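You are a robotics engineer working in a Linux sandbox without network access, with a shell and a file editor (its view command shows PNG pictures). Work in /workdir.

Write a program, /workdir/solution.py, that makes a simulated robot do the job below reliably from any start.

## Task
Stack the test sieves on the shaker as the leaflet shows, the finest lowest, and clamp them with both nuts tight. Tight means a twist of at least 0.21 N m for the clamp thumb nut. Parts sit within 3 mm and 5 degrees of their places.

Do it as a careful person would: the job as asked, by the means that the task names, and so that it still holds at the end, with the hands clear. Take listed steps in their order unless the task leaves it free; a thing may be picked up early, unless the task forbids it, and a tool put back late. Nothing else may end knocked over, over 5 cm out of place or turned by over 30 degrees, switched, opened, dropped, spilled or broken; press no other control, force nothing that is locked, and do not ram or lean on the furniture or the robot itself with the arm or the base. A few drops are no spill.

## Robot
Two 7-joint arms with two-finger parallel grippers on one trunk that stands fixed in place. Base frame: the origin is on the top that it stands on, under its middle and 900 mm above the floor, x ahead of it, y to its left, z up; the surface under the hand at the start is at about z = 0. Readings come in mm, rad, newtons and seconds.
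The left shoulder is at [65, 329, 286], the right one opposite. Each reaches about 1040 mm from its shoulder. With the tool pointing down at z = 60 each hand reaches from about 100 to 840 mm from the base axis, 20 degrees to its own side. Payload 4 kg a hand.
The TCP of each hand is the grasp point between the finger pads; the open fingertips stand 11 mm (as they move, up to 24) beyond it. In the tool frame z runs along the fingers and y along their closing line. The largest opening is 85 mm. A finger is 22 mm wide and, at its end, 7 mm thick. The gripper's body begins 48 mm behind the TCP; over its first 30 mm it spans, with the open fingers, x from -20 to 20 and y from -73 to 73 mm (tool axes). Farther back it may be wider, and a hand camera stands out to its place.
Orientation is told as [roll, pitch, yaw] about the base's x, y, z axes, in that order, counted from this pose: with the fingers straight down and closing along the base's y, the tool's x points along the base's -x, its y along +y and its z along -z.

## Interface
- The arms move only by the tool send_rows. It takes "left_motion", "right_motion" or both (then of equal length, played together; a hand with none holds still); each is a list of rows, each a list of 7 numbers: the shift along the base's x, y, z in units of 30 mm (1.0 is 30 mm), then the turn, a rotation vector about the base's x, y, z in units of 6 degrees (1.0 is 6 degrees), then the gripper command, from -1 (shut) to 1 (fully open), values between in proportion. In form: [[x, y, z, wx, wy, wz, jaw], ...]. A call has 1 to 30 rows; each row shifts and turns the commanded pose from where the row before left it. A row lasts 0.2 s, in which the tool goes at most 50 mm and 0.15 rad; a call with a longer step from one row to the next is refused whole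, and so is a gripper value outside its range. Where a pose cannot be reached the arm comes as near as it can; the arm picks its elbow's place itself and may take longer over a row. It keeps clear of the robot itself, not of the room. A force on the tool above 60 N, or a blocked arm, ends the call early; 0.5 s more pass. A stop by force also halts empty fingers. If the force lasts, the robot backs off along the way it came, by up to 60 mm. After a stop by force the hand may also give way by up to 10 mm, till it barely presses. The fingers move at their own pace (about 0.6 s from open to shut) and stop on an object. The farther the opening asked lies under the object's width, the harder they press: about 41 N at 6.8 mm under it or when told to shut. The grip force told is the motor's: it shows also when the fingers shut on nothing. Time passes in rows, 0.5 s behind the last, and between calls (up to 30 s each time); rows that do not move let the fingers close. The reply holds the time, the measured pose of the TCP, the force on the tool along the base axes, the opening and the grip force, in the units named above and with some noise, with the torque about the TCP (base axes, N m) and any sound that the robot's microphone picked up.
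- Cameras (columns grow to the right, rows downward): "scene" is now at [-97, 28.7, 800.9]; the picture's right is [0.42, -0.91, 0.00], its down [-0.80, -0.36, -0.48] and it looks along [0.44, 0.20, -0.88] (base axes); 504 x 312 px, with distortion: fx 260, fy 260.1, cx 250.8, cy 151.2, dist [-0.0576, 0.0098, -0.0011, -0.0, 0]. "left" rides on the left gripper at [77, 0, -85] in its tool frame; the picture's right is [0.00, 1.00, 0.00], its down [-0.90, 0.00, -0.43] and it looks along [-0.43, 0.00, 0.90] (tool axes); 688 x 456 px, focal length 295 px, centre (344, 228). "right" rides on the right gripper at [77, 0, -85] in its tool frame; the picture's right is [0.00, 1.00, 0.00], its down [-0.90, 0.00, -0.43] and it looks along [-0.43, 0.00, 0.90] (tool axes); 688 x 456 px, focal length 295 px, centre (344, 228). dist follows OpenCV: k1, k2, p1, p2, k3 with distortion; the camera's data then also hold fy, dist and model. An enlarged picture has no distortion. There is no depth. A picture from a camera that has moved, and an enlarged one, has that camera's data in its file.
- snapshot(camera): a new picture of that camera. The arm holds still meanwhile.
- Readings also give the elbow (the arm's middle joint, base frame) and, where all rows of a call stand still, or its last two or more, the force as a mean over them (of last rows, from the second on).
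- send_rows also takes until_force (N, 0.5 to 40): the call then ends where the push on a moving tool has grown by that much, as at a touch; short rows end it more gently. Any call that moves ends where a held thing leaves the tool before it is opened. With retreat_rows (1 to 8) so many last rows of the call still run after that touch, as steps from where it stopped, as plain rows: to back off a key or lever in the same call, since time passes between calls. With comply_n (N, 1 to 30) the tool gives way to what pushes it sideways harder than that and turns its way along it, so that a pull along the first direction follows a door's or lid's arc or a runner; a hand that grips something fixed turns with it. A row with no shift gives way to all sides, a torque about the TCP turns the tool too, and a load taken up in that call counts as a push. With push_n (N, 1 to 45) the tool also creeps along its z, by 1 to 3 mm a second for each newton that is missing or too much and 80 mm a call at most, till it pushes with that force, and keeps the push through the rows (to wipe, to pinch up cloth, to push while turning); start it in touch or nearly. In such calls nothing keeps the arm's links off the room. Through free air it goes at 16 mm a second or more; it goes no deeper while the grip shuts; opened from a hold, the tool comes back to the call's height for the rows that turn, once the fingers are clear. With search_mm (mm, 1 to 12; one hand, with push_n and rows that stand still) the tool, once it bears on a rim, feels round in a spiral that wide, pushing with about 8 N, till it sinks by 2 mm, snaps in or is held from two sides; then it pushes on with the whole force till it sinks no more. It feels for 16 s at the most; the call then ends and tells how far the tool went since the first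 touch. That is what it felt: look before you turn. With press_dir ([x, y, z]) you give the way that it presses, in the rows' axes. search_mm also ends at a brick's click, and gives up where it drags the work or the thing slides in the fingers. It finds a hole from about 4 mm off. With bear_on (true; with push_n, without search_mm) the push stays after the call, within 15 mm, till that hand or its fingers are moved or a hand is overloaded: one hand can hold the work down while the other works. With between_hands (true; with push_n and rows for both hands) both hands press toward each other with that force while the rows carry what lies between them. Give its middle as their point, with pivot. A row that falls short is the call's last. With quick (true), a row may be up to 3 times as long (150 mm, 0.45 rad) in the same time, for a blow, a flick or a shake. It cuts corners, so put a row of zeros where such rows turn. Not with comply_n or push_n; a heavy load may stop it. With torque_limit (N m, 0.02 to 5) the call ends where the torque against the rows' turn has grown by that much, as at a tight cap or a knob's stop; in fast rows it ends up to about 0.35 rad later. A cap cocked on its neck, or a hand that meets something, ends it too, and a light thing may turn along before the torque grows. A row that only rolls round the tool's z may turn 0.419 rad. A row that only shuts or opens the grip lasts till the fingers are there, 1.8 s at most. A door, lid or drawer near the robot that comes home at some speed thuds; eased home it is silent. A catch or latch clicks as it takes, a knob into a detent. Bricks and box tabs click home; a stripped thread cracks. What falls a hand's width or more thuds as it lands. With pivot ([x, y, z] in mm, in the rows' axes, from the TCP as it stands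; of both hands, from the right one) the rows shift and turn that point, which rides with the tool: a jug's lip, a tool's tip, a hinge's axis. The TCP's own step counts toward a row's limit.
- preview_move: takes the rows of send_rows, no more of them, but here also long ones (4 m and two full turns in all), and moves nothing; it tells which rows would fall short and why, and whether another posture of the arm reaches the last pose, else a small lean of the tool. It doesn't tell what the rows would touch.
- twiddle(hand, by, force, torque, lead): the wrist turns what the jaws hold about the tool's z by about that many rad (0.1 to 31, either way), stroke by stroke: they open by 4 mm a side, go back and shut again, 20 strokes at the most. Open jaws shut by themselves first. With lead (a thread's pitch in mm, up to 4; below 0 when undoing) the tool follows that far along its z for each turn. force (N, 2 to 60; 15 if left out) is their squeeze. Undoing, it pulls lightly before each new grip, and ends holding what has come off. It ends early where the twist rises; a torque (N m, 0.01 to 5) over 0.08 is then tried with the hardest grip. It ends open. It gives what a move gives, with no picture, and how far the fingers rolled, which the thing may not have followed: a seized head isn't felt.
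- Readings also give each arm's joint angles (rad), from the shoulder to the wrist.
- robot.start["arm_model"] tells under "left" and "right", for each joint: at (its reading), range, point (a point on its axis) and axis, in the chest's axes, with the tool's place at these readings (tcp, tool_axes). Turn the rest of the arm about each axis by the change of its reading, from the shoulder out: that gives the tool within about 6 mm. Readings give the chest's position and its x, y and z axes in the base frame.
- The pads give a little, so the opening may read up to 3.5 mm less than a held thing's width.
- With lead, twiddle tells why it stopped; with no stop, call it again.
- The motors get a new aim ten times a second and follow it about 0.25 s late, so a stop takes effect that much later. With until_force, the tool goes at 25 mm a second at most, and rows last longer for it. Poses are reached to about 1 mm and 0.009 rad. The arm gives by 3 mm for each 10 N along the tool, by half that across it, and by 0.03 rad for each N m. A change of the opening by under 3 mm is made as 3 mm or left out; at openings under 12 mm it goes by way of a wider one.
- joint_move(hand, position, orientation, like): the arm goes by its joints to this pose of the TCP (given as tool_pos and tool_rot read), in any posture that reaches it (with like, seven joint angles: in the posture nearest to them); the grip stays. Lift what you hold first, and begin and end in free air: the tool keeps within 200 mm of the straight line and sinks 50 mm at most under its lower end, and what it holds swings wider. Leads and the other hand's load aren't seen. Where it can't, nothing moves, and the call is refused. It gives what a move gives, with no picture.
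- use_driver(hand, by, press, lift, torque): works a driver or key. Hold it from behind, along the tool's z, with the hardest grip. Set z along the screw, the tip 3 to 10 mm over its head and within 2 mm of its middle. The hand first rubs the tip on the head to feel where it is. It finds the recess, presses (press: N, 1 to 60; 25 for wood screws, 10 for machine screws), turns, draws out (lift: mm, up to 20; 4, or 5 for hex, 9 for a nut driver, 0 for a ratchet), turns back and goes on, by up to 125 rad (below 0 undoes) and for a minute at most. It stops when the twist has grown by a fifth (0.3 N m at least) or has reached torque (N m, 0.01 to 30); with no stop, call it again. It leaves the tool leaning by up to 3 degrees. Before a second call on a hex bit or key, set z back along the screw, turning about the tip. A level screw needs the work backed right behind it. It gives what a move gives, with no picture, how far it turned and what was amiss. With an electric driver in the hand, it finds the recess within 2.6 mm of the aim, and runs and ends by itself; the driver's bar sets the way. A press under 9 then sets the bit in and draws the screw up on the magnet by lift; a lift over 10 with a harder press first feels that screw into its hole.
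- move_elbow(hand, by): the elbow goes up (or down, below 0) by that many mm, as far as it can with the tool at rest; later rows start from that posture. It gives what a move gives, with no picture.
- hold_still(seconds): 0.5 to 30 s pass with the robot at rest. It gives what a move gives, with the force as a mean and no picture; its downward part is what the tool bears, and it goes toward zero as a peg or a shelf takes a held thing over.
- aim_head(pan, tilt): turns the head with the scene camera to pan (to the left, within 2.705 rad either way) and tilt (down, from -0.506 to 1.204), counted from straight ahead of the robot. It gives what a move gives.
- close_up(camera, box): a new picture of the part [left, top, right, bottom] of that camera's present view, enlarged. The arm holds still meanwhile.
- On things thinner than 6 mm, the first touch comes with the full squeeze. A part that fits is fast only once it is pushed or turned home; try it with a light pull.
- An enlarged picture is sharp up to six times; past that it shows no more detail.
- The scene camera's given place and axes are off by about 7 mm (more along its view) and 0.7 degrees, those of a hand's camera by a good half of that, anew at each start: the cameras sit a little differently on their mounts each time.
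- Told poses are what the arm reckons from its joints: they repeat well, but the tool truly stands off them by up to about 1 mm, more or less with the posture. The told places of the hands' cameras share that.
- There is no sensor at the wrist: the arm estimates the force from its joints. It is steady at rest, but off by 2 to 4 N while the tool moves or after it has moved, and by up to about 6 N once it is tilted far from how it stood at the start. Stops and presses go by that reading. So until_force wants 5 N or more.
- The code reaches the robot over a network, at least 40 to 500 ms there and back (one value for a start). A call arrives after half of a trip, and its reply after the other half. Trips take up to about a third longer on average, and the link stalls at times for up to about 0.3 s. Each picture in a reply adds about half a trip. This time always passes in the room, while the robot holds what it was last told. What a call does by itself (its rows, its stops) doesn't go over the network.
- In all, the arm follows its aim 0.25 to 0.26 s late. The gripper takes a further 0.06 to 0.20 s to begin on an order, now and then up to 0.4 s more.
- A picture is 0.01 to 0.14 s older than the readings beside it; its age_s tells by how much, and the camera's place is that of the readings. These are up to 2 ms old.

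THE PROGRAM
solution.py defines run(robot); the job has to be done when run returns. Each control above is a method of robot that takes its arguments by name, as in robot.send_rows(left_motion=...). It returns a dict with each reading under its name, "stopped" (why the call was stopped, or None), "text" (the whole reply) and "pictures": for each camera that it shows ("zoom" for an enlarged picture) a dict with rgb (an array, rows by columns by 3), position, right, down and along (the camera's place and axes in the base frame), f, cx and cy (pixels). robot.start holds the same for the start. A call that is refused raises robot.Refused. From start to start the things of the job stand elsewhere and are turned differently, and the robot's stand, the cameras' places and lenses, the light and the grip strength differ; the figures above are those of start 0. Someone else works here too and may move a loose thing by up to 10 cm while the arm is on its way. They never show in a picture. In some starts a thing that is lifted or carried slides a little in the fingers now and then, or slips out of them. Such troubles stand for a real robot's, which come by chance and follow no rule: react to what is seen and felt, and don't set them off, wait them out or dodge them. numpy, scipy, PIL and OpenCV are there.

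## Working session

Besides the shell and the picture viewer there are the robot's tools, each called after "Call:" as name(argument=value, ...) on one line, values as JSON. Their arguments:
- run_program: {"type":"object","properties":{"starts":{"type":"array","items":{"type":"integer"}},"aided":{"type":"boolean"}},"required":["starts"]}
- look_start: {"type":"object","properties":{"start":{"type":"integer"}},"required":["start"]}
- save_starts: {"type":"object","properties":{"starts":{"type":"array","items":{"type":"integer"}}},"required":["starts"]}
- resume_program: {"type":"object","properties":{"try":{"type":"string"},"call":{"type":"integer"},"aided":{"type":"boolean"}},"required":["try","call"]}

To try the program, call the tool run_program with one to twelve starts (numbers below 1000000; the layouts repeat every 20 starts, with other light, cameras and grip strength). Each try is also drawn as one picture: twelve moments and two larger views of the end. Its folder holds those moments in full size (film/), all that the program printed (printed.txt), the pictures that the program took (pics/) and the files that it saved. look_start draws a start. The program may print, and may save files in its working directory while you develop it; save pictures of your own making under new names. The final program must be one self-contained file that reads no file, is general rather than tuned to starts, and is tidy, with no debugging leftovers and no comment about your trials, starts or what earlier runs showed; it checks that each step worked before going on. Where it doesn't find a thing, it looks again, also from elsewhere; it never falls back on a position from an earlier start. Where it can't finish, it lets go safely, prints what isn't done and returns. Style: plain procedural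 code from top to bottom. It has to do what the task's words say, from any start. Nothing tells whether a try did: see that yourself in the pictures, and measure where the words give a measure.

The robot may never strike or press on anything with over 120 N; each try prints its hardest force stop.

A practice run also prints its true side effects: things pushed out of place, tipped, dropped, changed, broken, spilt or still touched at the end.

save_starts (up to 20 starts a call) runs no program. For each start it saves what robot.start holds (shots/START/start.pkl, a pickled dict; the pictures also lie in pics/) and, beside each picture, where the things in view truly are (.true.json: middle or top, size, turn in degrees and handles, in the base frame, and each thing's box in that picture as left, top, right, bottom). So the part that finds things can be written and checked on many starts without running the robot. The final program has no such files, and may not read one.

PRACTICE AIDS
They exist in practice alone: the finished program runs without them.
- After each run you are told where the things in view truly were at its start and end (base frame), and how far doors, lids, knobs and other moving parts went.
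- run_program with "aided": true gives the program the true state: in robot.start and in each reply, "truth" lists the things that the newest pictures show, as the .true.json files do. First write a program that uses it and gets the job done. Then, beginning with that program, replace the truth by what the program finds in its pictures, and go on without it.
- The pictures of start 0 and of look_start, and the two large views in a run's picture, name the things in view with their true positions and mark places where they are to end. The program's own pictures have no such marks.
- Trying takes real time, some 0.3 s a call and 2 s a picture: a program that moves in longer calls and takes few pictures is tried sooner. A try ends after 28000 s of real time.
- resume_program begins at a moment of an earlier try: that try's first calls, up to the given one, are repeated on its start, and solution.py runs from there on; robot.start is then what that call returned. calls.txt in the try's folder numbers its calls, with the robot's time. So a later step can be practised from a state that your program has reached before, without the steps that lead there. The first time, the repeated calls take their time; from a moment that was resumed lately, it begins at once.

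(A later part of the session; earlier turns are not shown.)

```bash
cd /workdir; cat src/1_head.py src/2_vision.py
```

```text
"""Stack the test sieves on the shaker, finest lowest, and clamp them with the bar and both nuts.

Lengths are in mm. A pose is a pair (R, t): three axes as columns, and a place, in the base frame.
The hand cameras survey the bench and are calibrated on it; every part is found by fitting the edges
of its known shape to the pictures, and is measured again in the hand before it is put in place.
"""
from contextlib import suppress

import cv2
import numpy as np
from numpy.lib.stride_tricks import sliding_window_view
from scipy.ndimage import uniform_filter1d
from scipy.spatial.transform import Rotation

UP = np.array([0.0, 0.0, 1.0])
FINGERS_DOWN = np.diag([-1.0, 1.0, -1.0])
CAMERA_PLACE = np.array([76.8, 0.0, -84.1])
CAMERA_AXES = np.array([[0, -0.9028, -0.4301], [1, 0, 0], [0, -0.4301, 0.9028]])

BOARD_SIZE, BOARD_TOP = (620, 260), 12.0
ROD_OFFSET, ROD_TOP = 58.0, 235.0
SIEVE_HUES = {'200 um sieve': 260, '400 um sieve': 220, '600 um sieve': 131,
              '800 um sieve': 47, '1000 um sieve': 24, '1200 um sieve': 2}
STACK = ['pan', *SIEVE_HUES, 'lid']
NUTS = ['first nut', 'second nut']


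class Trouble(Exception):
    """A step that did not work."""


class OutOfReach(Trouble):
    """A pose that the arm did not get to."""


# ---------------------------------------------------------------- geometry

def unit(v):
    return v / np.maximum(np.linalg.norm(v, axis=-1, keepdims=True), 1e-9)


def turn(vector):
    return Rotation.from_rotvec(vector).as_matrix()


def yawed(degrees):
    return turn(np.multiply.outer(np.radians(degrees), UP))


def angle(a, b):
    return np.degrees(np.arccos(np.clip(np.sum(unit(a) * unit(b), -1), -1, 1)))


def aligning(a, b):
    """The smallest turn that takes direction a to direction b."""
    axis = np.cross(a, b) + [1e-7, 0, 0]
    return turn(unit(axis) * np.radians(angle(a, b))[..., None])


def compose(a, b):
    return a[0] @ b[0], a[0] @ b[1] + a[1]


def inverse(pose):
    return pose[0].T, -pose[1] @ pose[0]


def shifted(pose, by):
    return pose[0], pose[1] + by


def tool_axes(roll, pitch, yaw):
    return Rotation.from_euler('xyz', [roll, pitch, yaw], degrees=True).as_matrix() @ FINGERS_DOWN


def directions(step, lean=180):
    """Directions about step degrees apart that lean up to so many degrees from straight up."""
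    found = []
    for tilt in np.radians(np.arange(0, lean + 1, step)):
        count = max(1, round(360 * np.sin(tilt) / step))
        around = np.arange(count) * 2 * np.pi / count
        found += [[np.sin(tilt) * np.cos(a), np.sin(tilt) * np.sin(a), np.cos(tilt)] for a in around]
    return np.array(found)


def grid(*ranges):
    return np.stack(np.meshgrid(*ranges, indexing='ij'), -1).reshape(-1, len(ranges))


def span(half, step):
    return np.linspace(-half, half, 2 * int(np.ceil(half / step)) + 1)


# ---------------------------------------------------------------- shapes

def make_shape(tubes=(), slabs=(), circles=(), barrels=(), frames=(), step=4.0, waist=0.0, rests=(0, 90, 180)):
    """A solid and its edges, in the part's own axes, with z up through its middle.

    tubes (x, inner radius, outer radius, bottom, top) and slabs (half length, half width, bottom, top)
    are the solid; circles (x, radius, z), frames (half length, half width, z) and the sides of
    barrels (x, radius, bottom, top) are the lines that show in a picture; waist is the z of the widest part;
    rests are the tilts (degrees from upright) at which the thing can lie on level ground.
    """
    points, tangents = [], []
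    for x, radius, z in circles:
        a = np.linspace(0, 2 * np.pi, max(12, round(2 * np.pi * radius / step)), endpoint=False)
        points.append(np.c_[x + radius * np.cos(a), radius * np.sin(a), np.full(len(a), z)])
        tangents.append(np.c_[-np.sin(a), np.cos(a), np.zeros(len(a))])
    for length, width, z in frames:
        for side in (-1, 1):
            for edge, along in ((grid(span(length - step, step), [side * width], [z]), [1, 0, 0]),
                                (grid([side * length], span(width - step, step), [z]), [0, 1, 0])):
                points.append(edge)
                tangents.append(np.tile(along, (len(edge), 1)))
    sides = [(x, radius * side, (bottom + top) / 2 + z) for x, radius, bottom, top in barrels
             for side in (-1, 1) for z in span((top - bottom) / 2 - 2, step)]
    points = np.vstack(points)
    return {'tubes': tubes, 'slabs': slabs, 'points': points, 'tangents': np.vstack(tangents), 'waist': waist,
            'sides': np.array(sides).reshape(-1, 3), 'size': np.linalg.norm(points, axis=1).max(), 'rests': rests}


SIEVE = make_shape(
    tubes=[(0, 26, 29, -6.5, 12.6), (0, 0, 25.5, -13, -6.5)], barrels=[(0, 29, -7, 13)], step=3.0, waist=3.0,
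    circles=[(0, 28.4, 13), (0, 29, 12.4), (0, 26.4, 13), (0, 25.25, -6.3), (0, 28.9, -7), (0, 25.5, -13),
             (0, 23.6, -13)])
LID = make_shape(
    tubes=[(0, 0, 28, -6, -2), (0, 0, 29, -6, -3), (0, 0, 25.4, -10.5, -6), (0, 0, 24, -12, -6), (0, 0, 12, -2, 11.5)],
    barrels=[(0, 12, -2, 11)], step=3.0, waist=-4.0, rests=(0, 141, 180),
    circles=[(0, 27.95, -2), (0, 29, -3), (0, 29, -6), (0, 11.9, 11.2), (0, 12, -2), (0, 25.5, -6), (0, 24, -12)])
NUT = make_shape(
    tubes=[(0, 4.3, 14.5, -4, 7.8), (0, 4.3, 7.8, -7.8, -4)], barrels=[(0, 15.2, -4, 8)], step=1.5, waist=2.0,
    circles=[(0, 14.4, 8), (0, 15, 7.4), (0, 4.45, 7.3), (0, 14.8, -3.4), (0, 14.4, -4),
             (0, 8, -4), (0, 8, -7.4), (0, 7.4, -8), (0, 4.45, -7.3)])
BAR = make_shape(
    slabs=[(73.8, 12.8, -4.8, 4.8)], frames=[(73.8, 12.8, 4.8), (73.8, 12.8, -4.8)],
    circles=[(x, 5, z) for x in (-ROD_OFFSET, ROD_OFFSET) for z in (-4.8, 4.8)])
SHAKER = make_shape(
    slabs=[(80, 50, -34, 0)], tubes=[(0, 26.2, 32.2, 0, 6)], frames=[(80, 50, -2)],
    circles=[(0, 26.2, 6), (0, 32.2, 6), (0, 32.2, 0), (0, 26.2, 0)],
    barrels=[(x, 6, 10, 160) for x in (-ROD_OFFSET, ROD_OFFSET)], step=6.0)


def rod_tips(*offsets):
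    return make_shape(tubes=[(x, 0, 4, -24, -1) for x in offsets], barrels=[(x, 4, -14, -1) for x in offsets],
                      circles=[(x, radius, z) for x in offsets for radius, z in ((3, 0), (4, -1))], step=0.8)


ONE_TIP, BOTH_TIPS = rod_tips(0), rod_tips(-ROD_OFFSET, ROD_OFFSET)


def shape_of(name):
    return NUT if name in NUTS else {'lid': LID, 'bar': BAR, 'shaker': SHAKER}.get(name, SIEVE)


def other_way_up(shape, pose):
    """The pose turned over, with the thing's widest part where it was."""
    R, t = pose
    return R * [1, -1, -1], t + 2 * shape['waist'] * R[:, 2]


def inside(shape, points, skin=0.15):
    x, y, z = np.moveaxis(points, -1, 0)
    found = np.zeros(x.shape, bool)
    for middle, inner, outer, bottom, top in shape['tubes']:
        radius = np.hypot(x - middle, y)
        found |= (radius > (inner and inner + skin)) & (radius < outer - skin) & (z > bottom + skin) & (z < top - skin)
    for length, width, bottom, top in shape['slabs']:
        found |= (abs(x) < length - skin) & (abs(y) < width - skin) & (z > bottom + skin) & (z < top - skin)
    return found


def outline(shape, eyes):
    """For each eye (in the part's axes): points on the edges, their tangents, and which of them it sees."""
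    x, radius, z = shape['sides'].T
    bearing = np.arctan2(eyes[:, 1:2], eyes[:, :1] - x)
    bearing = bearing + np.arccos(np.clip(radius / np.hypot(eyes[:, 1:2], eyes[:, :1] - x + 1e-6), -1, 1))
    sides = np.stack([x + radius * np.cos(bearing), radius * np.sin(bearing), z + 0 * bearing], -1)
    fixed = np.broadcast_to(shape['points'], (len(eyes), *shape['points'].shape))
    points = np.concatenate([fixed, sides], 1).astype(np.float32)
    tangents = np.vstack([shape['tangents'], np.tile(UP, (len(x), 1))])
    rays = unit(eyes[:, None] - points).astype(np.float32)
    seen = np.ones(points.shape[:2], bool)
    for distance in (1, 2, 3.5, *np.arange(5, 58, 2.5)):
        seen &= ~inside(shape, points + np.float32(distance) * rays)
    return points, tangents, seen


def fingertip(opening):
    """How far the fingertips stand beyond the TCP."""
    return np.sqrt(57.0 ** 2 - (opening / 2 - 4.9) ** 2) - 32.5


def finger_boxes(opening):
    """Fingers, knuckles and palm as boxes (lowest corner, highest corner) in the tool's axes."""
    gap, tip = opening / 2, fingertip(opening)
    half = [([-11, gap, -30], [11, gap + 7.5, tip]),
            ([-11, gap, -30], [11, gap + 14, tip - 7]),
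            ([-19, gap, -50], [19, min(gap + 31, 73), tip - 42]),
            ([-20, 0, -75], [20, max(gap + 25, 62), -34])]
    mirrored = [([low[0], -high[1], low[2]], [high[0], -low[1], high[2]]) for low, high in half]
    return np.array(half + mirrored, float)


def gripper_points(opening):
    """Points on the skin of the gripper, its camera and the wrist, in the tool's axes."""
    boxes = [*finger_boxes(opening), ([37, -12, -116], [96, 12, -84]), ([-54, -16, -121], [-37, 16, -85]),
             ([44, -45, -169], [76, 45, -137])]
    parts = []
    for low, high in boxes:
        points = grid(*[np.linspace(a, b, int((b - a) / 9) + 2) for a, b in zip(low, high)])
        parts.append(points[((points == low) | (points == high)).any(1)])
    ring = yawed(np.arange(0, 360, 12))[:, :, 0]
    for radius, heights in ((37, np.arange(-150, -60, 14)), (45, np.arange(-330, -150, 25))):
        parts += [ring * radius + UP * z for z in heights]
    return np.vstack(parts)


# ---------------------------------------------------------------- pictures

def make_view(picture, hand, tool, opening):
    """A picture with its camera's data as told, and the pose and opening of the hand that took it."""
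    u, _, vt = np.linalg.svd(np.transpose([picture['right'], picture['down'], picture['along']]))
    rgb = np.asarray(picture['rgb'], np.float32)
    return {'hand': hand, 'tool': tool, 'opening': opening, 'told': (u @ vt, np.array(picture['position'], float)),
            'f': picture['f'], 'centre': np.array([picture['cx'], picture['cy']]) - 0.5, 'rgb': rgb,
            'log': cv2.GaussianBlur(np.log(rgb + 25), (0, 0), 0.6 if picture['f'] < 500 else 1.2)}


def mount_view(view, mount):
    """Put the camera where it truly sits (mount: its shift and turn in its own axes), and mask the gripper."""
    axes, place = view['told']
    view['axes'], view['eye'] = axes @ turn(mount[3:]), place + axes @ mount[:3]
    view['free'] = np.ones(view['rgb'].shape[:2], np.uint8)
    for box in finger_boxes(view['opening']):
        pixels = project(view, grid(*box.T) @ view['tool'][0].T + view['tool'][1])
        cv2.fillConvexPoly(view['free'], cv2.convexHull(np.clip(pixels, -2e4, 2e4).astype(np.int32)), 0)
    view['free'] = cv2.erode(view['free'], np.ones((5, 5)), borderValue=0)
    return view


def project(view, points):
    local = (points - view['eye']) @ view['axes']
    return view['centre'] + view['f'] * local[..., :2] / np.maximum(local[..., 2:], 1.0)


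def sample(image, pixels):
    return cv2.remap(image, np.atleast_3d(pixels.T).T.astype(np.float32), None, cv2.INTER_LINEAR)


def shows(view, points):
    return sample(view['free'], project(view, np.reshape(points, (1, -1, 3))))[0] > 0


def plane(z, step, x=(-60, 720), y=(-620, 680)):
    """A level grid of points over the bench, rows along y."""
    xs, ys = np.meshgrid(np.arange(*x, step), np.arange(*y, step))
    return np.dstack([xs, ys, np.full(xs.shape, z)]).astype(float)


# ---------------------------------------------------------------- calibration

def features(view):
    """Features of the picture as seen from straight above: their rays in the camera's axes, and descriptors."""
    step = 1.1
    points = plane(10, step)
    pixels = project(view, points)
    top = cv2.remap(view['rgb'].mean(2).astype(np.uint8), pixels.astype(np.float32), None, cv2.INTER_CUBIC)
    sift = cv2.SIFT_create(1500, contrastThreshold=0.015)
    keys = sift.detect(top, sample(cv2.erode(view['free'], np.ones((15, 15))), pixels))
    keys = list({(round(key.pt[0]), round(key.pt[1])): key for key in keys}.values())
    for key in keys:
        key.angle = 0
    keys, descriptors = sift.compute(top, keys)
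    places = points[0, 0] + np.array([[*key.pt, 0.25] for key in keys]) * step - 0.25 * step
    return unit((places - view['eye']) @ view['axes']), descriptors


def ray_gaps(eyes, axes, first, second, ray1, ray2):
    """By how many radians matched rays miss each other, and how far along each of them that is."""
    a, b = np.einsum('nij,nj->ni', axes[first], ray1), np.einsum('nij,nj->ni', axes[second], ray2)
    normal, base = np.cross(a, b), eyes[second] - eyes[first]
    depths = [np.sum(np.cross(base, ray) * normal, 1) / np.sum(normal ** 2, 1) for ray in (b, a)]
    return np.sum(base * unit(normal), 1) / np.hypot(*depths), np.minimum(*depths)


def calibrate(views):
    """Each hand camera's shift and turn on its mount, such that rays to the same feature meet."""
    found = [features(mount_view(view, np.zeros(6))) for view in views]
    pairs = [(i, j, found[i][0][best.queryIdx], found[j][0][best.trainIdx])
             for i in range(len(views)) for j in range(i)
             for best, other in cv2.BFMatcher().knnMatch(found[i][1], found[j][1], k=2)
             if best.distance < 0.7 * other.distance]
    if len(pairs) < 200:
        raise Trouble('the pictures show too little to calibrate the cameras')
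    pairs = [np.array(column) for column in zip(*pairs)]
    eyes, axes = np.array([view['eye'] for view in views]), np.array([view['axes'] for view in views])
    gaps, depths = ray_gaps(eyes, axes, *pairs)
    pairs = [column[(abs(gaps) < 0.04) & (depths > 100) & (depths < 1000)] for column in pairs]
    owner = np.array([view['hand'] == 'left' for view in views], int)
    mount_spread, view_spread = np.repeat([5, 0.01], 3), np.repeat([0.3, 0.0007], 3)

    def misses(x):
        x = x.reshape(-1, 6)
        off = x[owner] * mount_spread + x[2:] * view_spread
        return 295 * ray_gaps(eyes + np.einsum('nij,nj->ni', axes, off[:, :3]), axes @ turn(off[:, 3:]), *pairs)[0]

    x = np.zeros(6 * (2 + len(views)))
    for scale in (3, 3, 1.5, 0.7, 0.5, 0.5, 0.5):
        miss = misses(x)
        slopes = np.array([misses(x + step) - miss for step in 1e-3 * np.eye(len(x))]) / 1e-3
        weighted = slopes / (scale ** 2 + miss ** 2)
        x -= np.linalg.solve(weighted @ slopes.T + np.eye(len(x)), weighted @ miss + x)
    return {'right': x[:6] * mount_spread, 'left': x[6:12] * mount_spread}


def reading_bias(views):
    """By how much an arm's readings of its TCP stand off the places that are told for its camera."""
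    slopes = np.vstack([np.c_[view['tool'][0], np.eye(3)] for view in views] + [0.2 * np.eye(6)[3:]])
    gaps = np.concatenate([view['told'][1] - view['tool'][1] for view in views] + [np.zeros(3)])
    return np.linalg.lstsq(slopes, gaps, rcond=None)[0][3:]


# ---------------------------------------------------------------- fitting shapes to edges

def doubled_angles(image):
    """Cosine and sine of twice the direction of the edge at each pixel; near zero where there is none."""
    dy, dx = np.gradient(image, axis=(0, 1))
    xx, yy, xy = (dx * dx).mean(2), (dy * dy).mean(2), (dx * dy).mean(2)
    return np.dstack([yy - xx, -2 * xy]) / (xx + yy + 0.04 ** 2)[..., None]


def edge_field(view, point, scale, half):
    """The picture as from a camera aimed at the point, scale mm to a pixel: that camera's axes, and the
    edges' directions as doubled angles."""
    along = unit(point - view['eye'])
    right = unit(np.cross(view['axes'][:, 1], along))
    axes = np.c_[right, np.cross(along, right), along]
    finer = view['f'] * scale / np.linalg.norm(point - view['eye'])
    steps = np.arange(-half, half + 1) * scale
    pixels = project(view, point + steps[None, :, None] * axes[:, 0] + steps[:, None, None] * axes[:, 1])
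    image = sample(cv2.GaussianBlur(view['log'], (0, 0), 0.4 * finer) if finer > 1.5 else view['log'], pixels)
    free = cv2.erode(sample(view['free'], pixels), np.ones((3, 3))).astype(np.float32)
    field = doubled_angles(image) * free[..., None]
    return axes, cv2.GaussianBlur(field, (0, 0), 0.6)


def spot(shape, point, turns, shifts, views, count=4):
    """The first turn, and those unlike it that match the pictures' edges best, each with its best shift."""
    half = 24
    scale = shape['size'] / (half - 4)
    reach = int(np.ceil(np.linalg.norm(shifts, axis=1).max() / scale))
    total = np.zeros((len(turns), len(shifts))) - 1e-3 * np.linalg.norm(shifts, axis=1)
    for view in views:
        axes, field = edge_field(view, point, scale, half + reach)
        points, tangents, seen = outline(shape, (view['eye'] - point) @ turns)
        to_camera = np.swapaxes(turns, 1, 2) @ axes
        local, tangents = points @ to_camera, tangents @ to_camera
        depth = np.linalg.norm(point - view['eye'])
        cells = np.rint(local[..., :2] * depth / (depth + local[..., 2:]) / scale).astype(int)
        cells = np.clip(cells + half, 0, 2 * half)
        line = (tangents[..., 0] + 1j * tangents[..., 1]) ** 2 * seen
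        line = line / np.sqrt(abs(line) + 1e-6)
        line = line / np.sqrt(abs(line).sum(1, keepdims=True))
        templates = np.zeros((len(turns), 2, 2 * half + 1, 2 * half + 1), np.float32)
        for channel, part in enumerate((line.real, line.imag)):
            np.add.at(templates, (np.arange(len(turns))[:, None], channel, cells[..., 1], cells[..., 0]), part)
        patches = sliding_window_view(field, (2 * half + 1, 2 * half + 1), (0, 1))
        response = templates.reshape(len(turns), -1) @ patches.reshape((2 * reach + 1) ** 2, -1).T
        moved = np.rint(shifts @ axes[:, :2] / scale).astype(int) + reach
        total += response[:, moved[:, 1] * (2 * reach + 1) + moved[:, 0]]
    best, chosen, axis = total.max(1), {0}, turns[:, :, 0 if shape is BAR else 2]
    for _ in range(count):
        chosen.add(best.argmax())
        best[angle(axis, axis[best.argmax()]) < 20] = -np.inf
    return [(turns[k], point + shifts[total[k].argmax()]) for k in sorted(chosen)]


def find_edges(shape, pose, view, reach):
    """Seek each visible edge point up to reach mm to either side. Gives the points (in the part's axes), the
    normals of the planes through the eye in which the edges were found, and how clear the edges are."""
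    R, t = pose
    points, tangents, seen = outline(shape, (view['eye'] - t)[None] @ R)
    world, along = points[0] @ R.T + t, tangents @ R.T
    across = np.cross(unit(world - view['eye']), along)
    keep = seen[0] & shows(view, world) & (np.linalg.norm(across, axis=1) > 0.3)
    if not keep.any():
        return np.zeros((0, 3)), np.zeros((0, 3)), np.zeros(0)
    world, along, across = world[keep], along[keep], unit(across[keep])
    pixel = np.linalg.norm(t - view['eye']) / view['f']
    blur = max(0.7 * pixel, reach / 5)
    steps = span(reach + blur, blur / 2)
    line = world[:, None] + steps[:, None] * across[:, None]
    profiles = np.array([sample(view['log'], project(view, line + k * blur * along[:, None])) for k in (-1.5, 0, 1.5)])
    slopes = profiles[:, :, 4:] - profiles[:, :, :-4]
    # A true edge rises alike at neighbouring points; a mesh or a grain does not.
    steady = np.mean(uniform_filter1d(slopes.mean(0), 3, 0) ** 2, 2)
    strength = steady / (uniform_filter1d(np.mean(slopes ** 2, (0, 3)), 3, 0) + 0.05 ** 2)
    contrast, steps = np.sqrt(steady), steps[2:-2]
    peak = np.zeros(contrast.shape, bool)
    peak[:, 1:-1] = (contrast[:, 1:-1] >= contrast[:, :-2]) & (contrast[:, 1:-1] > contrast[:, 2:])
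    peak &= sample(view['free'], project(view, line)).all(1)[:, None]
    merit = peak * strength * contrast / (contrast + 0.1) * np.exp(-(steps / reach) ** 2)
    k, rows = np.clip(merit.argmax(1), 1, len(steps) - 2), np.arange(len(world))
    before, at, after = contrast[rows, k - 1], contrast[rows, k], contrast[rows, k + 1]
    fraction = np.clip((after - before) / (2 * (2 * at - before - after) + 1e-9), -1, 1)
    offset = steps[k] + (steps[1] - steps[0]) * fraction
    normals = unit(np.cross(world + offset[:, None] * across - view['eye'], along))
    return points[0][keep], normals, (strength * peak)[rows, k]


def best_of(fits):
    return max(fits, key=lambda found: found[1])


def fit(shape, pose, views, reach=3.0, spread=(10, 10, 10, 20, 20, 20), frame=np.eye(3)):
    """Move a pose till the shape's edges lie on those in the pictures; also gives how well they then do (0 to 1).

    spread tells how far the given pose may be off, along and about the frame's axes (mm, degrees).
    """
    R, t = pose
    stiffness = np.kron(np.eye(2), frame) / np.r_[spread[:3], np.radians(spread[3:])]
    stiffness = stiffness @ stiffness.T
    for width in np.geomspace(reach, 0.7, 7):
        found = []
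        for view in views:
            pixel = np.linalg.norm(t - view['eye']) / view['f']
            points, normals, strength = find_edges(shape, (R, t), view, max(width, 1.3 * pixel))
            found.append(np.c_[points, normals, normals @ view['eye'], strength, 0 * strength + 0.3 * pixel + 0.2])
        found = np.vstack(found)
        points, normals, (level, strength, noise) = found[:, :3], found[:, 3:6], found[:, 6:].T
        for _ in range(3):
            miss = np.sum(normals * (points @ R.T + t), 1) - level
            slopes = np.c_[normals, np.cross(points @ R.T, normals)]
            weighted = slopes.T * 0.3 * strength / (np.maximum(noise, width / 3) ** 2 + miss ** 2)
            drift = np.r_[t - pose[1], Rotation.from_matrix(R @ pose[0].T).as_rotvec()]
            step = -np.linalg.solve(weighted @ slopes + stiffness, weighted @ miss + stiffness @ drift)
            R, t = turn(step[3:]) @ R, t + step[:3]
    support = np.sum(strength * np.exp(-(miss / noise) ** 2 / 2))
    return (R, t), support / np.sqrt((len(miss) + 10) * len(views) * 0.6 * len(shape['points']))
```

```bash
cd /workdir; cat src/3_find.py
```

```text
# ---------------------------------------------------------------- finding things

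MAP_STEP = 2.0


def top_view(views, paint, z):
    """The mean over the views of paint(view, pixels) on a level plane; zero where under two views see it."""
    points = plane(z, MAP_STEP)
    total, count = 0.0, 0.0
    for view in views:
        pixels = project(view, points)
        free = cv2.erode(sample(view['free'], pixels), np.ones((3, 3))).astype(np.float32)
        total, count = total + free * paint(view, pixels), count + free
    return np.where(count >= 2, total / np.maximum(count, 1), 0)


def kernel_cells(radius):
    steps = span(np.ceil(radius / MAP_STEP) * MAP_STEP, MAP_STEP)
    return np.meshgrid(steps, steps)


def peaks(score, count, apart):
    """Indices of the highest places of a map, at least so many mm apart."""
    score, found = score.copy(), []
    for _ in range(count):
        found.append(np.unravel_index(score.argmax(), score.shape))
        cv2.circle(score, [int(k) for k in found[-1][::-1]], int(apart / MAP_STEP), -1e9, -1)
    return found


def rectangles(top, length, width, z, count=1):
    """Poses of the rectangles on a top view that stand out most from a band round them."""
    x, y = kernel_cells(np.hypot(length, width) / 2 + 25)
    best, best_yaw = np.full(top.shape, -1e9), np.zeros(top.shape)
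    for yaw in np.arange(0, 180, min(4, 600 / length)):
        cos, sin = np.cos(np.radians(yaw)), np.sin(np.radians(yaw))
        beyond = np.maximum(abs(x * cos + y * sin) - length / 2, abs(y * cos - x * sin) - width / 2)
        within, around = (beyond < 0) & (beyond > -25), (beyond > 0) & (beyond < 25)
        score = cv2.filter2D(top.astype(np.float32), -1, within / within.sum() - around / around.sum())
        best_yaw[score > best] = yaw
        best = np.maximum(best, score)
    return [(yawed(best_yaw[k]), plane(z, MAP_STEP)[k]) for k in peaks(best, count, length / 2)]


def roundness(views, radius, z):
    """A top view of how well the edges round each place run in a circle of about this radius."""
    def paint(view, pixels):
        field = doubled_angles(sample(cv2.GaussianBlur(view['log'], (0, 0), 0.5), pixels))
        return field[..., 0] + 1j * field[..., 1]

    field = top_view(views, paint, z)
    x, y = kernel_cells(radius + 12)
    ring = np.exp(-((np.hypot(x, y) - radius + 1) / 5) ** 2)
    ring = ring / ring.sum() * np.exp(2j * np.arctan2(x, -y))
    return cv2.filter2D(field.real, -1, ring.real) + cv2.filter2D(field.imag, -1, ring.imag)


def beyond_board(board, points):
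    """How far outside the board's outline the points lie; below zero over it."""
    return (abs((points - board[1]) @ board[0])[..., :2] - np.array(BOARD_SIZE) / 2).max(-1)


def ground(board, points):
    return BOARD_TOP * (beyond_board(board, points) < 0)


def find_board(views):
    """The board is the grey rectangle on the wood."""
    def paint(view, pixels):
        return np.clip(0.8 - sample(view['log'][..., 0] - view['log'][..., 2], pixels), 0, 0.7)

    return rectangles(top_view(views, paint, BOARD_TOP), *BOARD_SIZE, BOARD_TOP)[0]


def board_white(views, board):
    """The colour in which these views show the board."""
    spots = grid(span(300, 10), span(120, 10), [0]) @ board[0].T + board[1]
    return np.median(np.vstack([sample(view['rgb'], project(view, spots[None]))[0][shows(view, spots)]
                                for view in views]), 0)


def colours(view, pixels):
    """Hue, saturation and value at these pixels, with the board as white."""
    rgb = sample(view['rgb'], pixels) / view['white']
    return np.moveaxis(cv2.cvtColor(rgb, cv2.COLOR_RGB2HSV), -1, 0)


def tint(name, view, pixels):
    """Which of these pixels have the colour that marks the named thing."""
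    hue, saturation, value = colours(view, pixels)
    if name in SIEVE_HUES:
        leeway, palest = (7, 0.58) if 10 < SIEVE_HUES[name] < 60 else (13, 0.4)  # Warm hues are close to the wood's.
        return (abs((hue - SIEVE_HUES[name] + 180) % 360 - 180) < leeway) & (saturation > palest)
    if name in NUTS:
        return (hue < 65) & ((hue > 37.5) & (saturation > 0.3) | (hue > 31) & (saturation > 0.6))
    if name == 'shaker':
        return (abs(hue - 214) < 15) & (abs(saturation - 0.26) < 0.14)
    if name == 'pan':
        return (saturation < 0.22) & (value > 0.45)
    return (saturation < 0.35) & (value < 0.55)


def best_views(views, point, count=6):
    around = point + grid([-15, 15], [-15, 15], [0])
    return sorted((view for view in views if shows(view, around).all()),
                  key=lambda view: np.linalg.norm(view['eye'] - point))[:count]


def body(shape, pose, step=4.0):
    """Points that fill a thing."""
    points = grid(*[np.linspace(-half, half, int(2 * half / step) + 2) for half in abs(shape['points']).max(0)])
    return np.vstack([points[inside(shape, points, -0.1)], shape['points']]) @ pose[0].T + pose[1]


def likeness(name, pose, views):
    """From 0 to 1: how well the colour at this pose suits the named thing."""
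    R, t = pose
    points, tinted = body(shape_of(name), pose), [[0]]
    for view in views:
        mark = name
        if name == 'lid':
            # From above the lid shows its black knob, from below only bare steel.
            mark, half, z = ('lid', 6, 8) if angle(view['eye'] - t, R[:, 2]) < 100 else ('pan', 15, -12)
            points = grid(span(half, half / 2), span(half, half / 2), [z]) @ R.T + t
        tinted.append(tint(mark, view, project(view, points[None]))[0][shows(view, points)])
    shares = {'pan': (0.35, 0.75), 'bar': (0.2, 0.6), 'lid': (0.3, 0.8)}.get(name, (0.05, 0.2))
    return np.interp(np.mean(np.concatenate(tinted)), shares, (0, 1))


def clearance(shape, pose, board):
    """How high over the ground the lowest point of a thing is."""
    points = shape['points'] @ pose[0].T + pose[1]
    return (points[:, 2] - ground(board, points)).min()


def levelled(pose, within):
    """The pose made level, either way up, if it is so within that many degrees."""
    R, t = pose
    upright = UP * np.sign(R[2, 2])
    return (aligning(R[:, 2], upright) @ R, t) if angle(R[:, 2], upright) < within else pose


def oddness(shape, pose, board):
    """How unlike a thing at rest a pose is: off the ground or in it, or propped up by nothing."""
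    tilt = angle(pose[0][:, 2], UP)
    askew = min(abs(tilt - rest) for rest in shape['rests']) * (abs(beyond_board(board, pose[1])) > shape['size'])
    return np.clip(abs(clearance(shape, pose, board)) - 2.5, 0, 8) * 0.012 + np.clip(askew - 6, 0, 12) * 0.008


def locate(name, guess, views, board, within, doubt=0.02, rounds=0):
    """The pose of a thing that rests within so many mm of the guessed pose, and how well it fits. Upside down, it
    has to fit better by doubt: far views hardly tell which way up it is. Rings that lie close together may be taken
    for each other, so a poor fit is begun anew from the places round it, for so many rounds."""
    shape, point = shape_of(name), guess[1]

    def judged(start, reach=2.5):
        pose, quality = fit(shape, start, views, reach, (10, 10, 10, 0.3 if shape is BAR else 20, 20, 20), start[0])
        if shape is LID:
            quality *= max(likeness(name, pose, views), 0.5)
        return pose, quality - oddness(shape, pose, board) - doubt * (angle(pose[0][:, 2], UP) / 180) ** 2

    steps = span(within, shape['size'] / 22)
    shifts = grid(steps, steps, steps)
    if shape is BAR:
        return best_of(judged(start) for start in spot(shape, point, yawed(np.arange(0, 180, 3)), shifts, views))
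    starts = spot(shape, point, np.vstack([guess[0][None], aligning(UP, directions(15))]), shifts, views)
    for tilt in shape['rests']:
        turns = yawed(np.arange(0, 360, 6 if 0 < tilt < 180 else 360)) @ turn([0, np.radians(tilt), 0])
        heights = np.array([0, BOARD_TOP]) - (shape['points'] @ turns[0, 2]).min() - point[2]
        if abs(heights).min() < 20:
            starts.append(spot(shape, point, turns, grid(steps, steps, heights), views, 1)[-1])
    best = best_of(judged(start) for start in starts + [guess] * bool(rounds))
    best = best_of([best, judged(other_way_up(shape, best[0]))])
    for _ in range(rounds):
        if best[1] < 0.4:
            poses = [levelled(pose, 12) for pose in (best[0], other_way_up(shape, best[0]))]
            starts = [shifted(pose, by - clearance(shape, pose, board) * UP)
                      for pose in poses for by in grid([-2.5, 0, 2.5], [-2.5, 0, 2.5], [0])]
            best = best_of([best] + [judged(start, 1.5) for start in starts])
    return best


def find_shaker(views, board):
    top = top_view(views, lambda view, pixels: tint('shaker', view, pixels), 46)
    pose = rectangles(top * (beyond_board(board, plane(46, MAP_STEP)) < 60), 160, 100, 46)[0]
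    return fit(SHAKER, pose, best_views(views, pose[1], 10), 6, (5, 5, 1, 0.1, 0.1, 5))


def footprints(things, margin):
    """A top view that is 0 under these things and within the margin of them, else 1."""
    cells = plane(0, MAP_STEP)
    free = np.ones(cells.shape[:2], np.float32)
    for name, pose in things.items():
        filled = (body(shape_of(name), pose)[:, :2] - cells[0, 0, :2]) / MAP_STEP
        cv2.fillConvexPoly(free, cv2.convexHull(np.rint(filled).astype(np.int32)), 0)
    return cv2.erode(free, (np.hypot(*kernel_cells(margin)) <= margin).astype(np.uint8))


def likely_places(name, views, level, allowed):
    """Where on a level the colour and the outline of the named thing show most."""
    z, radius = (level + 5, 15) if name in NUTS else (level + 16, 29)
    top = top_view(views, lambda view, pixels: tint(name, view, pixels), z) * allowed
    if name == 'bar':
        return [pose[1] for pose in rectangles(top, 148, 26, z, 2)]
    disc = np.hypot(*kernel_cells(radius)) < radius
    share = cv2.filter2D(top, -1, disc / disc.sum()) / (0.6 if name == 'pan' else 0.12)
    score = roundness(views, radius, z) * allowed * np.clip(share, 0.2, 1)
    return [plane(z, MAP_STEP)[k] for k in peaks(score, 3 if name in SIEVE_HUES else 5, radius)]


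def candidates(name, views, board, points, known, doubt):
    """The poses near these points that may be the named thing, each with its merit; known things are left out."""
    found = []
    for k, point in enumerate(points):
        near = best_views(views, point)
        if len(near) >= 2 and all(np.linalg.norm(other - point) > 6 for other in points[:k]):
            pose, quality = locate(name, (np.eye(3), point), near, board, 12, doubt)
            merit = (quality * max(likeness(name, pose, near), 0.0 if name in SIEVE_HUES else 0.4)
                     - np.clip(beyond_board(board, pose[1]) - 75, 0, 200) / 1000)
            if merit > 0.12 and all(np.linalg.norm(other[1] - pose[1]) > 15 for other in known.values()):
                found.append((pose, merit))
    return found


def clutter(views, board, known):
    """Heights of whatever else stands on the bench: the space through which no view sees bare ground."""
    cells = plane(0, 3 * MAP_STEP)
    heights, standing = np.zeros(cells.shape[:2], np.float32), np.ones(cells.shape[:2], bool)
    for z in range(10, 260, 16):
        points = cells + z * UP
        for view in views:
            pixels = project(view, points)
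            hue, saturation, value = colours(view, pixels)
            hits = points + (points - view['eye']) * (z - BOARD_TOP) / (view['eye'][2] - z)
            bare = np.where(beyond_board(board, hits) < 0, saturation < 0.2,
                            (abs(hue - 33) < 9) & (saturation > 0.2) & (saturation < 0.62))
            standing &= ~(bare & (value > 0.55) & (sample(view['free'], pixels) > 0))
        heights[standing] = z
    heights = cv2.resize(heights, plane(0, MAP_STEP).shape[1::-1], interpolation=cv2.INTER_NEAREST)
    heights *= footprints(known, 12) * (beyond_board(board, plane(0, MAP_STEP)) > 8)
    heights = cv2.morphologyEx(heights, cv2.MORPH_OPEN, np.ones((7, 7)))
    # Clear glass shows the ground through it, so allow for more than is seen.
    return np.minimum(cv2.dilate(heights, (np.hypot(*kernel_cells(12)) <= 12).astype(np.uint8)) * 1.8, 270)
```

```bash
cd /workdir; cat src/4_arm.py src/5_plan.py
```

```text
# ---------------------------------------------------------------- arms and hands

HANDS = {'right': 1, 'left': -1}
UPPER_ARM, FOREARM, WRIST_TO_TCP = 420.8, 314.3, 309.5
SAFE_HEIGHT = 330.0


def posture(w, hand, R, t):
    """Elbow-up joint angles for tool poses, and how much room (about in radians) they leave before a limit."""
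    mirror = np.array([1, HANDS[hand], 1])
    R = R * mirror * mirror[:, None]
    shoulder = w['shoulder'][hand] * mirror
    wrist = t * mirror - WRIST_TO_TCP * R[..., 2] - shoulder
    x, y, z = np.moveaxis(wrist, -1, 0)
    reach = np.linalg.norm(wrist, axis=-1)
    heading = np.arctan2(y, x)
    elbow = np.arccos(np.clip((reach ** 2 - UPPER_ARM ** 2 - FOREARM ** 2) / (2 * UPPER_ARM * FOREARM), -1, 1))
    lean = np.arctan2(np.hypot(x, y), z) - np.arctan2(FOREARM * np.sin(elbow), UPPER_ARM + FOREARM * np.cos(elbow))
    forearm = turn(np.multiply.outer(heading, UP)) @ turn(np.multiply.outer(lean + elbow, [0, 1, 0]))
    rest = np.swapaxes(forearm, -1, -2) @ R
    twist, bend = np.arctan2(-rest[..., 1, 2], rest[..., 0, 2]), np.arccos(np.clip(rest[..., 2, 2], -1, 1))
    roll = np.arctan2(rest[..., 2, 1], rest[..., 2, 0])
    rooms = [2.2 - abs(heading), elbow - 0.35, 2.44 - elbow,
             2.3 - abs(twist), bend - 0.25, 1.97 - bend, 2.9 - abs(roll)]
    for column, needed in ((-shoulder[:2], 85), (shoulder[:2] * [0, -2], 145)):
        along = np.clip(wrist[..., :2] @ column / (x * x + y * y + 1), 0, 1)
        rooms.append((np.linalg.norm(along[..., None] * wrist[..., :2] - column, axis=-1) - needed) / 100)
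    return np.stack([heading, lean, 0 * x, elbow, twist, bend, roll], -1), np.min(rooms, 0)


def reached_by(w, hand, angles):
    """The tool pose that such joint angles give."""
    heading, lean, _, elbow, twist, bend, roll = angles
    mirror = np.array([1, HANDS[hand], 1])
    upper_arm, forearm = Rotation.from_euler('ZY', [[heading, lean], [heading, lean + elbow]]).as_matrix()
    R = forearm @ Rotation.from_euler('ZYZ', [-twist, bend, np.pi - roll]).as_matrix()
    reach = UPPER_ARM * upper_arm[:, 2] + FOREARM * forearm[:, 2] + WRIST_TO_TCP * R[:, 2]
    return R * mirror * mirror[:, None], w['shoulder'][hand] + reach * mirror


def tool_pose(w, hand):
    reply = w['reply']
    return tool_axes(*np.degrees(reply[f'{hand}_tool_rot'])), reply[f'{hand}_tool_pos'] + w['bias'][hand]


def opening_of(w, hand):
    return w['reply'][f'{hand}_opening']


def note(w, hand, reply):
    """Take in the reply to a move, and notice when the held thing has left the fingers."""
    w['reply'] = reply
    w['aim'][hand] = tool_pose(w, hand)
    held = w['held']
    if held and opening_of(w, held['hand']) < held['width'] - 12:
        w['held'], w['stale'] = None, True
        raise Trouble(f"the {held['name']} slipped out of the fingers")
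    return reply['stopped']


def send(w, hand, motion, count, **options):
    """So many like rows of a motion, with the fingers as they were last set; tells why they stopped, if they did."""
    row = [*np.array(motion, float).tolist(), float(np.clip(w['jaw'][hand] / 42.5 - 1, -1, 1))]
    return note(w, hand, w['robot'].send_rows(**{f'{hand}_motion': [row] * count}, **options))


def glide(w, hand, pose, step=40.0, touch=None):
    """Go straight to a pose. With touch (N), stop at a touch and tell whether there was one."""
    options = {'until_force': touch} if touch else {}
    for _ in range(2):
        R, t = w['aim'][hand]
        shift, swivel = pose[1] - t, np.degrees(Rotation.from_matrix(pose[0] @ R.T).as_rotvec())
        count = int(max(1, np.ceil(np.linalg.norm(shift) / step), np.ceil(np.linalg.norm(swivel) / 7)))
        for done in range(0, count, 30):
            stopped = send(w, hand, np.r_[shift / 30, swivel / 6] / count, min(30, count - done), **options)
            if stopped and touch:
                return True
            if stopped:
                raise Trouble(f'the {hand} arm was {stopped}')
        R, t = w['aim'][hand]
        if np.linalg.norm(t - pose[1]) < 5 and angle(R.T, pose[0].T).max() < 3:
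            w['aim'][hand] = pose
            return False
    raise OutOfReach(f'the {hand} arm fell short of its aim')


def set_jaw(w, hand, opening):
    w['jaw'][hand] = opening
    send(w, hand, np.zeros(6), 1)


def swing(w, hand, pose):
    """A long move by the joints, in stages that keep the hand over the bench's things and under its shelf."""
    here = tool_pose(w, hand)
    first, last = posture(w, hand, *here)[0], posture(w, hand, *pose)[0]
    w['parked'][hand] = False
    for share in np.linspace(0, 1, int(max(abs(last - first) / ([0.6] * 6 + [1.4]))) + 2)[1:]:
        angles = first + share * (last - first)
        R, t = reached_by(w, hand, angles)
        t[2] = here[1][2] + share * (pose[1][2] - here[1][2])
        orientation = Rotation.from_matrix(R @ FINGERS_DOWN).as_euler('xyz')
        try:
            reply = w['robot'].joint_move(hand=hand, position=(t - w['bias'][hand]).tolist(),
                                          orientation=orientation.tolist(), like=angles.tolist())
        except w['robot'].Refused:
            glide(w, hand, (R, t))
            continue
        if note(w, hand, reply):
            raise Trouble(f"the {hand} arm was {reply['stopped']}")
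    note(w, hand, w['robot'].hold_still(seconds=0.5))


def back_out(w, hand):
    """Go up again along the way that the hand came down, or where the arm cannot, nearer to its own side."""
    while w['way_back'][hand]:
        R, t = w['aim'][hand][0], w['way_back'][hand][-1]
        homeward = unit((w['shoulder'][hand] + [350, 0, 0] - t) * [1, 1, 0])
        for shift in (0, 40, 90):
            with suppress(OutOfReach):
                glide(w, hand, (R, t + shift * homeward))
                break
        w['way_back'][hand].pop()


def park(w, hand):
    back_out(w, hand)
    if not w['parked'][hand]:
        swing(w, hand, (tool_axes(0, 0, 150 * HANDS[hand]), np.array([140.0, -600 * HANDS[hand], 370])))
        w['parked'][hand] = True


def go(w, hand, way):
    """With the other hand out of the way, swing to the first pose of a way and glide down through the rest."""
    park(w, 'left' if hand == 'right' else 'right')
    back_out(w, hand)
    swing(w, hand, way[0])
    for behind, ahead in zip(way, way[1:]):
        w['way_back'][hand].append(behind[1])
        glide(w, hand, ahead)


def look(w, hand, point=None, radius=None):
    """A view from a hand's camera; with a point, enlarged to about the radius round it."""
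    w['aim'][hand] = R, t = tool_pose(w, hand)
    if point is None:
        picture = w['robot'].snapshot(camera=hand)['pictures'][hand]
    else:
        lens = w['lens'][hand]
        size = np.array(np.shape(lens['rgb'])[1::-1])
        local = ((point - t) @ R - CAMERA_PLACE) @ CAMERA_AXES
        half = size / size[1] * np.clip(lens['f'] * radius * np.linalg.norm(local) / local[2] ** 2, 38, size[1] / 2)
        middle = np.clip([lens['cx'], lens['cy']] + lens['f'] * local[:2] / local[2], half, size - half)
        box = np.rint([*(middle - half), *(middle + half)]).astype(int).tolist()
        picture = w['robot'].close_up(camera=hand, box=box)['pictures']['zoom']
    view = mount_view(make_view(picture, hand, (R, t), opening_of(w, hand)), w['mount'][hand])
    view['white'] = w['white'].get(hand)
    return view


# ---------------------------------------------------------------- planning

LEVEL_STEP = 4.0
STANDOFF = 110.0
LEAST_ROOM = 3
HOVER_HEIGHT = 295.0


def grips_of(name):
    """Ways to hold a thing: width, height of the middle of the grip on it, how far the fingertips go past that,
    how far they may stay back for the ground's sake, and the most that the tool may lean from the thing's axis."""
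    if name in NUTS:
        return [(30, 2, 5.5, 4.5, 180)]
    if name == 'lid':
        return [(23, 5, 4.5, 3, 10), (58, -4, 3, 4, 180)]
    return [(26, 0, 3, 3, 30)] if name == 'bar' else [(58, 3, 6, 8, 180)]


def rods(w):
    R, t = w['shaker']
    return [np.r_[(t + side * ROD_OFFSET * R[:, 0])[:2], ROD_TOP] for side in (-1, 1)]


def room_map(w, without):
    """For each level and cell over the bench, the distance to the nearest obstacle but the named thing."""
    cells, heights = plane(0, MAP_STEP), w['clutter'].copy()
    things = {name: pose for name, pose in w['things'].items() if name != without}
    solids = [body(shape_of(name), pose) for name, pose in {**things, 'shaker': w['shaker']}.items()]
    for points in solids + [w['rests']]:
        x, y = np.rint((points[:, :2] - cells[0, 0, :2]) / MAP_STEP).astype(int).T
        np.maximum.at(heights, (y.clip(0, heights.shape[0] - 1), x.clip(0, heights.shape[1] - 1)), points[:, 2])
    columns = [(rod, 6.5, ROD_TOP) for rod in rods(w)] + [(w['shoulder'][hand], 72, 400) for hand in HANDS]
    columns += [(np.zeros(3), 60, 400), (w['shaker'][1], 24, 40 + 20 * min(len(w['placed']), len(STACK)))]
    for place, radius, top in columns:
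        heights = np.maximum(heights, top * (np.linalg.norm(cells[..., :2] - place[:2], axis=2) < radius))
    levels, below = [], 0
    for z in np.arange(0, 400, LEVEL_STEP):
        beside = cv2.distanceTransform((heights <= z).astype(np.uint8), cv2.DIST_L2, 5) * MAP_STEP
        below = np.minimum(np.minimum(beside, 60), below + LEVEL_STEP if levels else 60)
        levels.append(below.astype(np.uint8))
    return np.array(levels)


def room(rooms, points, R, t):
    """For each tool pose, the least distance from these points of the hand to an obstacle."""
    cells = (points @ np.swapaxes(R, -1, -2) + t[..., None, :] - plane(0, 500)[0, 0]) / [MAP_STEP, MAP_STEP, LEVEL_STEP]
    x, y, z = np.moveaxis(np.clip(cells + [0.5, 0.5, 0], 0, np.array(rooms.shape[::-1]) - 1).astype(int), -1, 0)
    return rooms[z, y, x].min(-1)


def height_over_ground(w, points, R, t):
    world = points @ np.swapaxes(R, -1, -2) + t[..., None, :]
    return (world[..., 2] - BOARD_TOP * (beyond_board(w['board'], world) < 2)).min(-1)


def passable(w, hand, way, rooms, points):
    """Whether a hand can glide through these poses, all turned alike, within its limits and touching nothing."""
    R = way[0][0]
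    line = np.vstack([np.linspace(a[1], b[1], int(np.linalg.norm(a[1] - b[1]) / 12) + 2) for a, b in zip(way, way[1:])])
    angles, slack = posture(w, hand, R, line)
    smooth = abs(np.diff(angles, axis=0)).max() < 0.5
    return smooth and slack.min() > 0 and room(rooms, points, R, line).min() >= LEAST_ROOM


def way_down(w, hand, way, rooms, points):
    """These poses with one at the safe height put before them, or None if there is no such way."""
    R, t = way[0]
    outward = unit((t - w['shoulder'][hand]) * [1, 1, 0])
    for shift in (0, -40, 40, -80, 80, -130, 130, -190):
        whole = [(R, t + shift * outward + UP * max(SAFE_HEIGHT - t[2], 0)), *way]
        if passable(w, hand, whole, rooms, points):
            return whole
    return None


def reaches(w, hand, point):
    return posture(w, hand, yawed(np.arange(0, 360, 30)) @ FINGERS_DOWN, np.r_[point[:2], HOVER_HEIGHT])[1].max() > 0.1


def lost(w, name, why):
    """The trouble with a thing that cannot be had where it was seen: it has to be looked for again."""
    w['wrong'].setdefault(name, []).append(w['things'][name][1])
    w['stale'] = True
    return Trouble(why)


def plan_grasp(w, name, pose, now=None):
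    """The best way to take a thing: along its axis if that can be, and with room to spare. Of two about as good,
    the one like the plan that is being followed now."""
    shape, rooms, options = shape_of(name), room_map(w, name), []
    around = [0, 180] if shape is BAR else np.arange(0, 360, 12)
    spin, lean, aside = grid(around, np.arange(-170, 181, 10), [0, -6, 6]).T
    R_all = pose[0] @ yawed(spin) @ turn(np.outer(np.radians(lean), [0, 1, 0])) @ FINGERS_DOWN
    slant = angle(R_all[:, :, 2], -UP)
    for rank, (width, middle, depth, most_rise, most_lean) in enumerate(grips_of(name)):
        opening = width + 14
        points = gripper_points(opening)
        both = np.vstack([points, gripper_points(width)])
        t_all = (pose[1] + middle * pose[0][:, 2] + (depth - fingertip(width)) * R_all[:, :, 2]
                 + aside[:, None] * R_all[:, :, 0])
        for hand in HANDS:
            slack = np.minimum(posture(w, hand, R_all, t_all)[1],
                               posture(w, hand, R_all, t_all - STANDOFF * R_all[:, :, 2])[1])
            keep = (slack > 0) & (slant < 58) & (abs(lean) <= most_lean)
            R, t = R_all[keep], t_all[keep]
            rise = np.maximum(1.5 - height_over_ground(w, both, R, t), 0)
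            t = t + np.outer(rise, UP)
            free = np.min([room(rooms, points, R, t - back * R[:, :, 2]) for back in (0, 30, 70)], 0)
            cost = (np.interp(abs(lean[keep]), [0, 10, 20, 140, 180], [0, 0.5, 1.4, 3.8, 16]) + rank
                    + slant[keep] / 120 + abs(aside[keep]) / 15 + rise / 6 + 4 * (rise > most_rise)
                    + 6 / (free + 2.0) + 0.03 / (slack[keep] + 0.05) + 0.5 * (pose[1][1] * HANDS[hand] > 60)
                    + 2 * (not reaches(w, hand, seat_of(w, name, hand)[1])))
            for failed_hand, axes in w['failed'].get(name, []):
                cost += (failed_hand == hand) * (0.3 + (angle(np.swapaxes(R, 1, 2), axes.T).max(1) < 25))
            if now:
                cost -= 0.3 * (now['hand'] == hand) * (angle(np.swapaxes(R, 1, 2), now['grasp'][0].T).max(1) < 15)
            options += [(cost[k], hand, R[k], t[k], width, opening, points)
                        for k in np.flatnonzero(free >= LEAST_ROOM)]
    for _, hand, R, t, width, opening, points in sorted(options, key=lambda option: option[0])[:150]:
        way = way_down(w, hand, [(R, t - STANDOFF * R[:, 2]), (R, t)], rooms, points)
        if way:
            return {'hand': hand, 'way': way[:-1], 'grasp': (R, t), 'width': width, 'opening': opening}
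    raise lost(w, name, f'there is no room to take the {name}')


def side_view(w, name, plan):
    """A pose at the safe height from which the camera sees the thing from another side than before the grasp."""
    (R, top), point, rooms = plan['way'][0], w['things'][name][1], room_map(w, name)
    places = top + grid(span(150, 50), span(150, 50), [0])
    eyes = places + R @ CAMERA_PLACE
    local = (point - eyes) @ R @ CAMERA_AXES
    across, down = (local[:, :2] / local[:, 2:]).T
    sight = np.array([room(rooms, np.linspace(point, eye, 30)[4:], np.eye(3), np.zeros(3)) for eye in eyes])
    merit = (np.minimum(angle(eyes - point, plan['way'][-1][1] + R @ CAMERA_PLACE - point), 25)
             + np.minimum(sight, 25) - np.linalg.norm(places - top, axis=1) / 100)
    usable = ((abs(across) < 0.8) & (abs(down + 0.27) < 0.3) & (posture(w, plan['hand'], R, places)[1] > 0.05)
              & (room(rooms, gripper_points(85), R, places) > 20))
    return R, places[np.argmax(merit + 100 * usable)] if usable.any() else top


def seat_of(w, name, hand):
    """The pose in which a thing belongs; for a nut, on the tip of the free rod that is nearer to this arm."""
    R, t = w['shaker']
    if name in NUTS:
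        free = [rod for rod in rods(w) if all(np.linalg.norm(rod - used) > 30 for _, used in w['nuts'].values())]
        return R, min(free, key=lambda rod: np.linalg.norm(rod - w['shoulder'][hand]))
    return R, np.r_[t[:2], 216 if name == 'bar' else 198 if name == 'lid' else 59 + 20 * STACK.index(name)]


def tool_for(held, seat, R):
    """The tool pose, turned as nearly like R as may be, that brings the held thing into its seat."""
    axes = R @ held['pose'][0]
    if held['name'] == 'bar':
        flip = np.sign(np.sum(axes * seat[0], 0))
        R = seat[0] * [flip[0], flip[0] * flip[2], flip[2]] @ held['pose'][0].T
    else:
        R = aligning(axes[:, 2], UP) @ R
    return R, seat[1] - R @ held['pose'][1]


def plan_placing(w, seat):
    """A way to a pose from which the camera sights the seat, with the hand so turned that it then passes between
    the rods; None if the thing is held too askew for that."""
    held = w['held']
    hand, name = held['hand'], held['name']
    if angle(held['pose'][0][:, 2], -UP) > (14 if name in NUTS else 22):
        return None
    rooms, points = room_map(w, name), gripper_points(held['width'] + 8)
    support = seat[1][2] + (-14 if name in NUTS or name == 'bar' else -7)
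    options = []
    for yaw in np.arange(0, 360, 3):
        R, t = tool_for(held, seat, yawed(yaw) @ FINGERS_DOWN)
        sight = (R, seat[1] - R @ [*((42, 55) if name == 'bar' else (77, 0)), HOVER_HEIGHT - seat[1][2]])
        slack = posture(w, hand, R, np.array([t, sight[1]]))[1].min()
        if slack > 0 and (points @ R[2]).min() + t[2] > support + 0.5:
            options.append((10 / (room(rooms, points, R, t) + 1.0) + 0.05 / (slack + 0.05), R, t, sight))
    for _, R, t, sight in sorted(options, key=lambda option: option[0]):
        way = way_down(w, hand, [sight, (R, np.r_[t[:2], HOVER_HEIGHT]), (R, t)], rooms, points)
        if way:
            return way[:2]
    return None


def plan_setting_down(w):
    """A way to a free place on the board, and the tool pose that puts the held thing down there most upright.
    Failing that, the way back to where it was taken."""
    held = w['held']
    hand, shape = held['hand'], shape_of(held['name'])
    rooms, points = room_map(w, held['name']), gripper_points(held['width'] + 14)
    thing = shape['points'] @ held['pose'][0].T + held['pose'][1]
    points = np.vstack([points, thing])
    places = grid(span(260, 20), span(80, 20), [0]) @ w['board'][0].T + w['board'][1]
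    ring = np.vstack([yawed(np.arange(0, 360, 20))[:, :, 0] * radius for radius in (0, 20, 40)]) + 2 * UP
    free = room(rooms, ring, np.eye(3), places)
    places = places[np.argsort(-np.minimum(free, 45.0) + abs(places[:, 1]) / 20)[:40:4]]
    R_all = np.array([tool_axes(roll, pitch, yaw) for roll in (0, -45, 45) if shape is BAR or not roll
                      for pitch in range(-55, 56, 5) for yaw in range(0, 360, 30)])
    tilt = angle(R_all @ held['pose'][0][:, 2], UP)
    options = []
    for rank, place in enumerate(places):
        t_all = place - R_all @ held['pose'][1]
        t_all[:, 2] -= height_over_ground(w, points, R_all, t_all)
        slack = posture(w, hand, R_all, t_all)[1]
        cost = tilt / 20 + angle(R_all[:, :, 2], -UP) / 60 + 0.03 / (abs(slack) + 0.05) + rank / 20
        options += [(cost[k], R_all[k], t_all[k]) for k in np.flatnonzero(slack > 0)]
    for _, R, t in sorted(options, key=lambda option: option[0])[:300]:
        way = way_down(w, hand, [(R, t + 20 * UP - 70 * R[:, 2]), (R, t + 20 * UP), (R, t)], rooms, points)
        if way:
            return way[:-1], way[-1]
    return held['origin']
```

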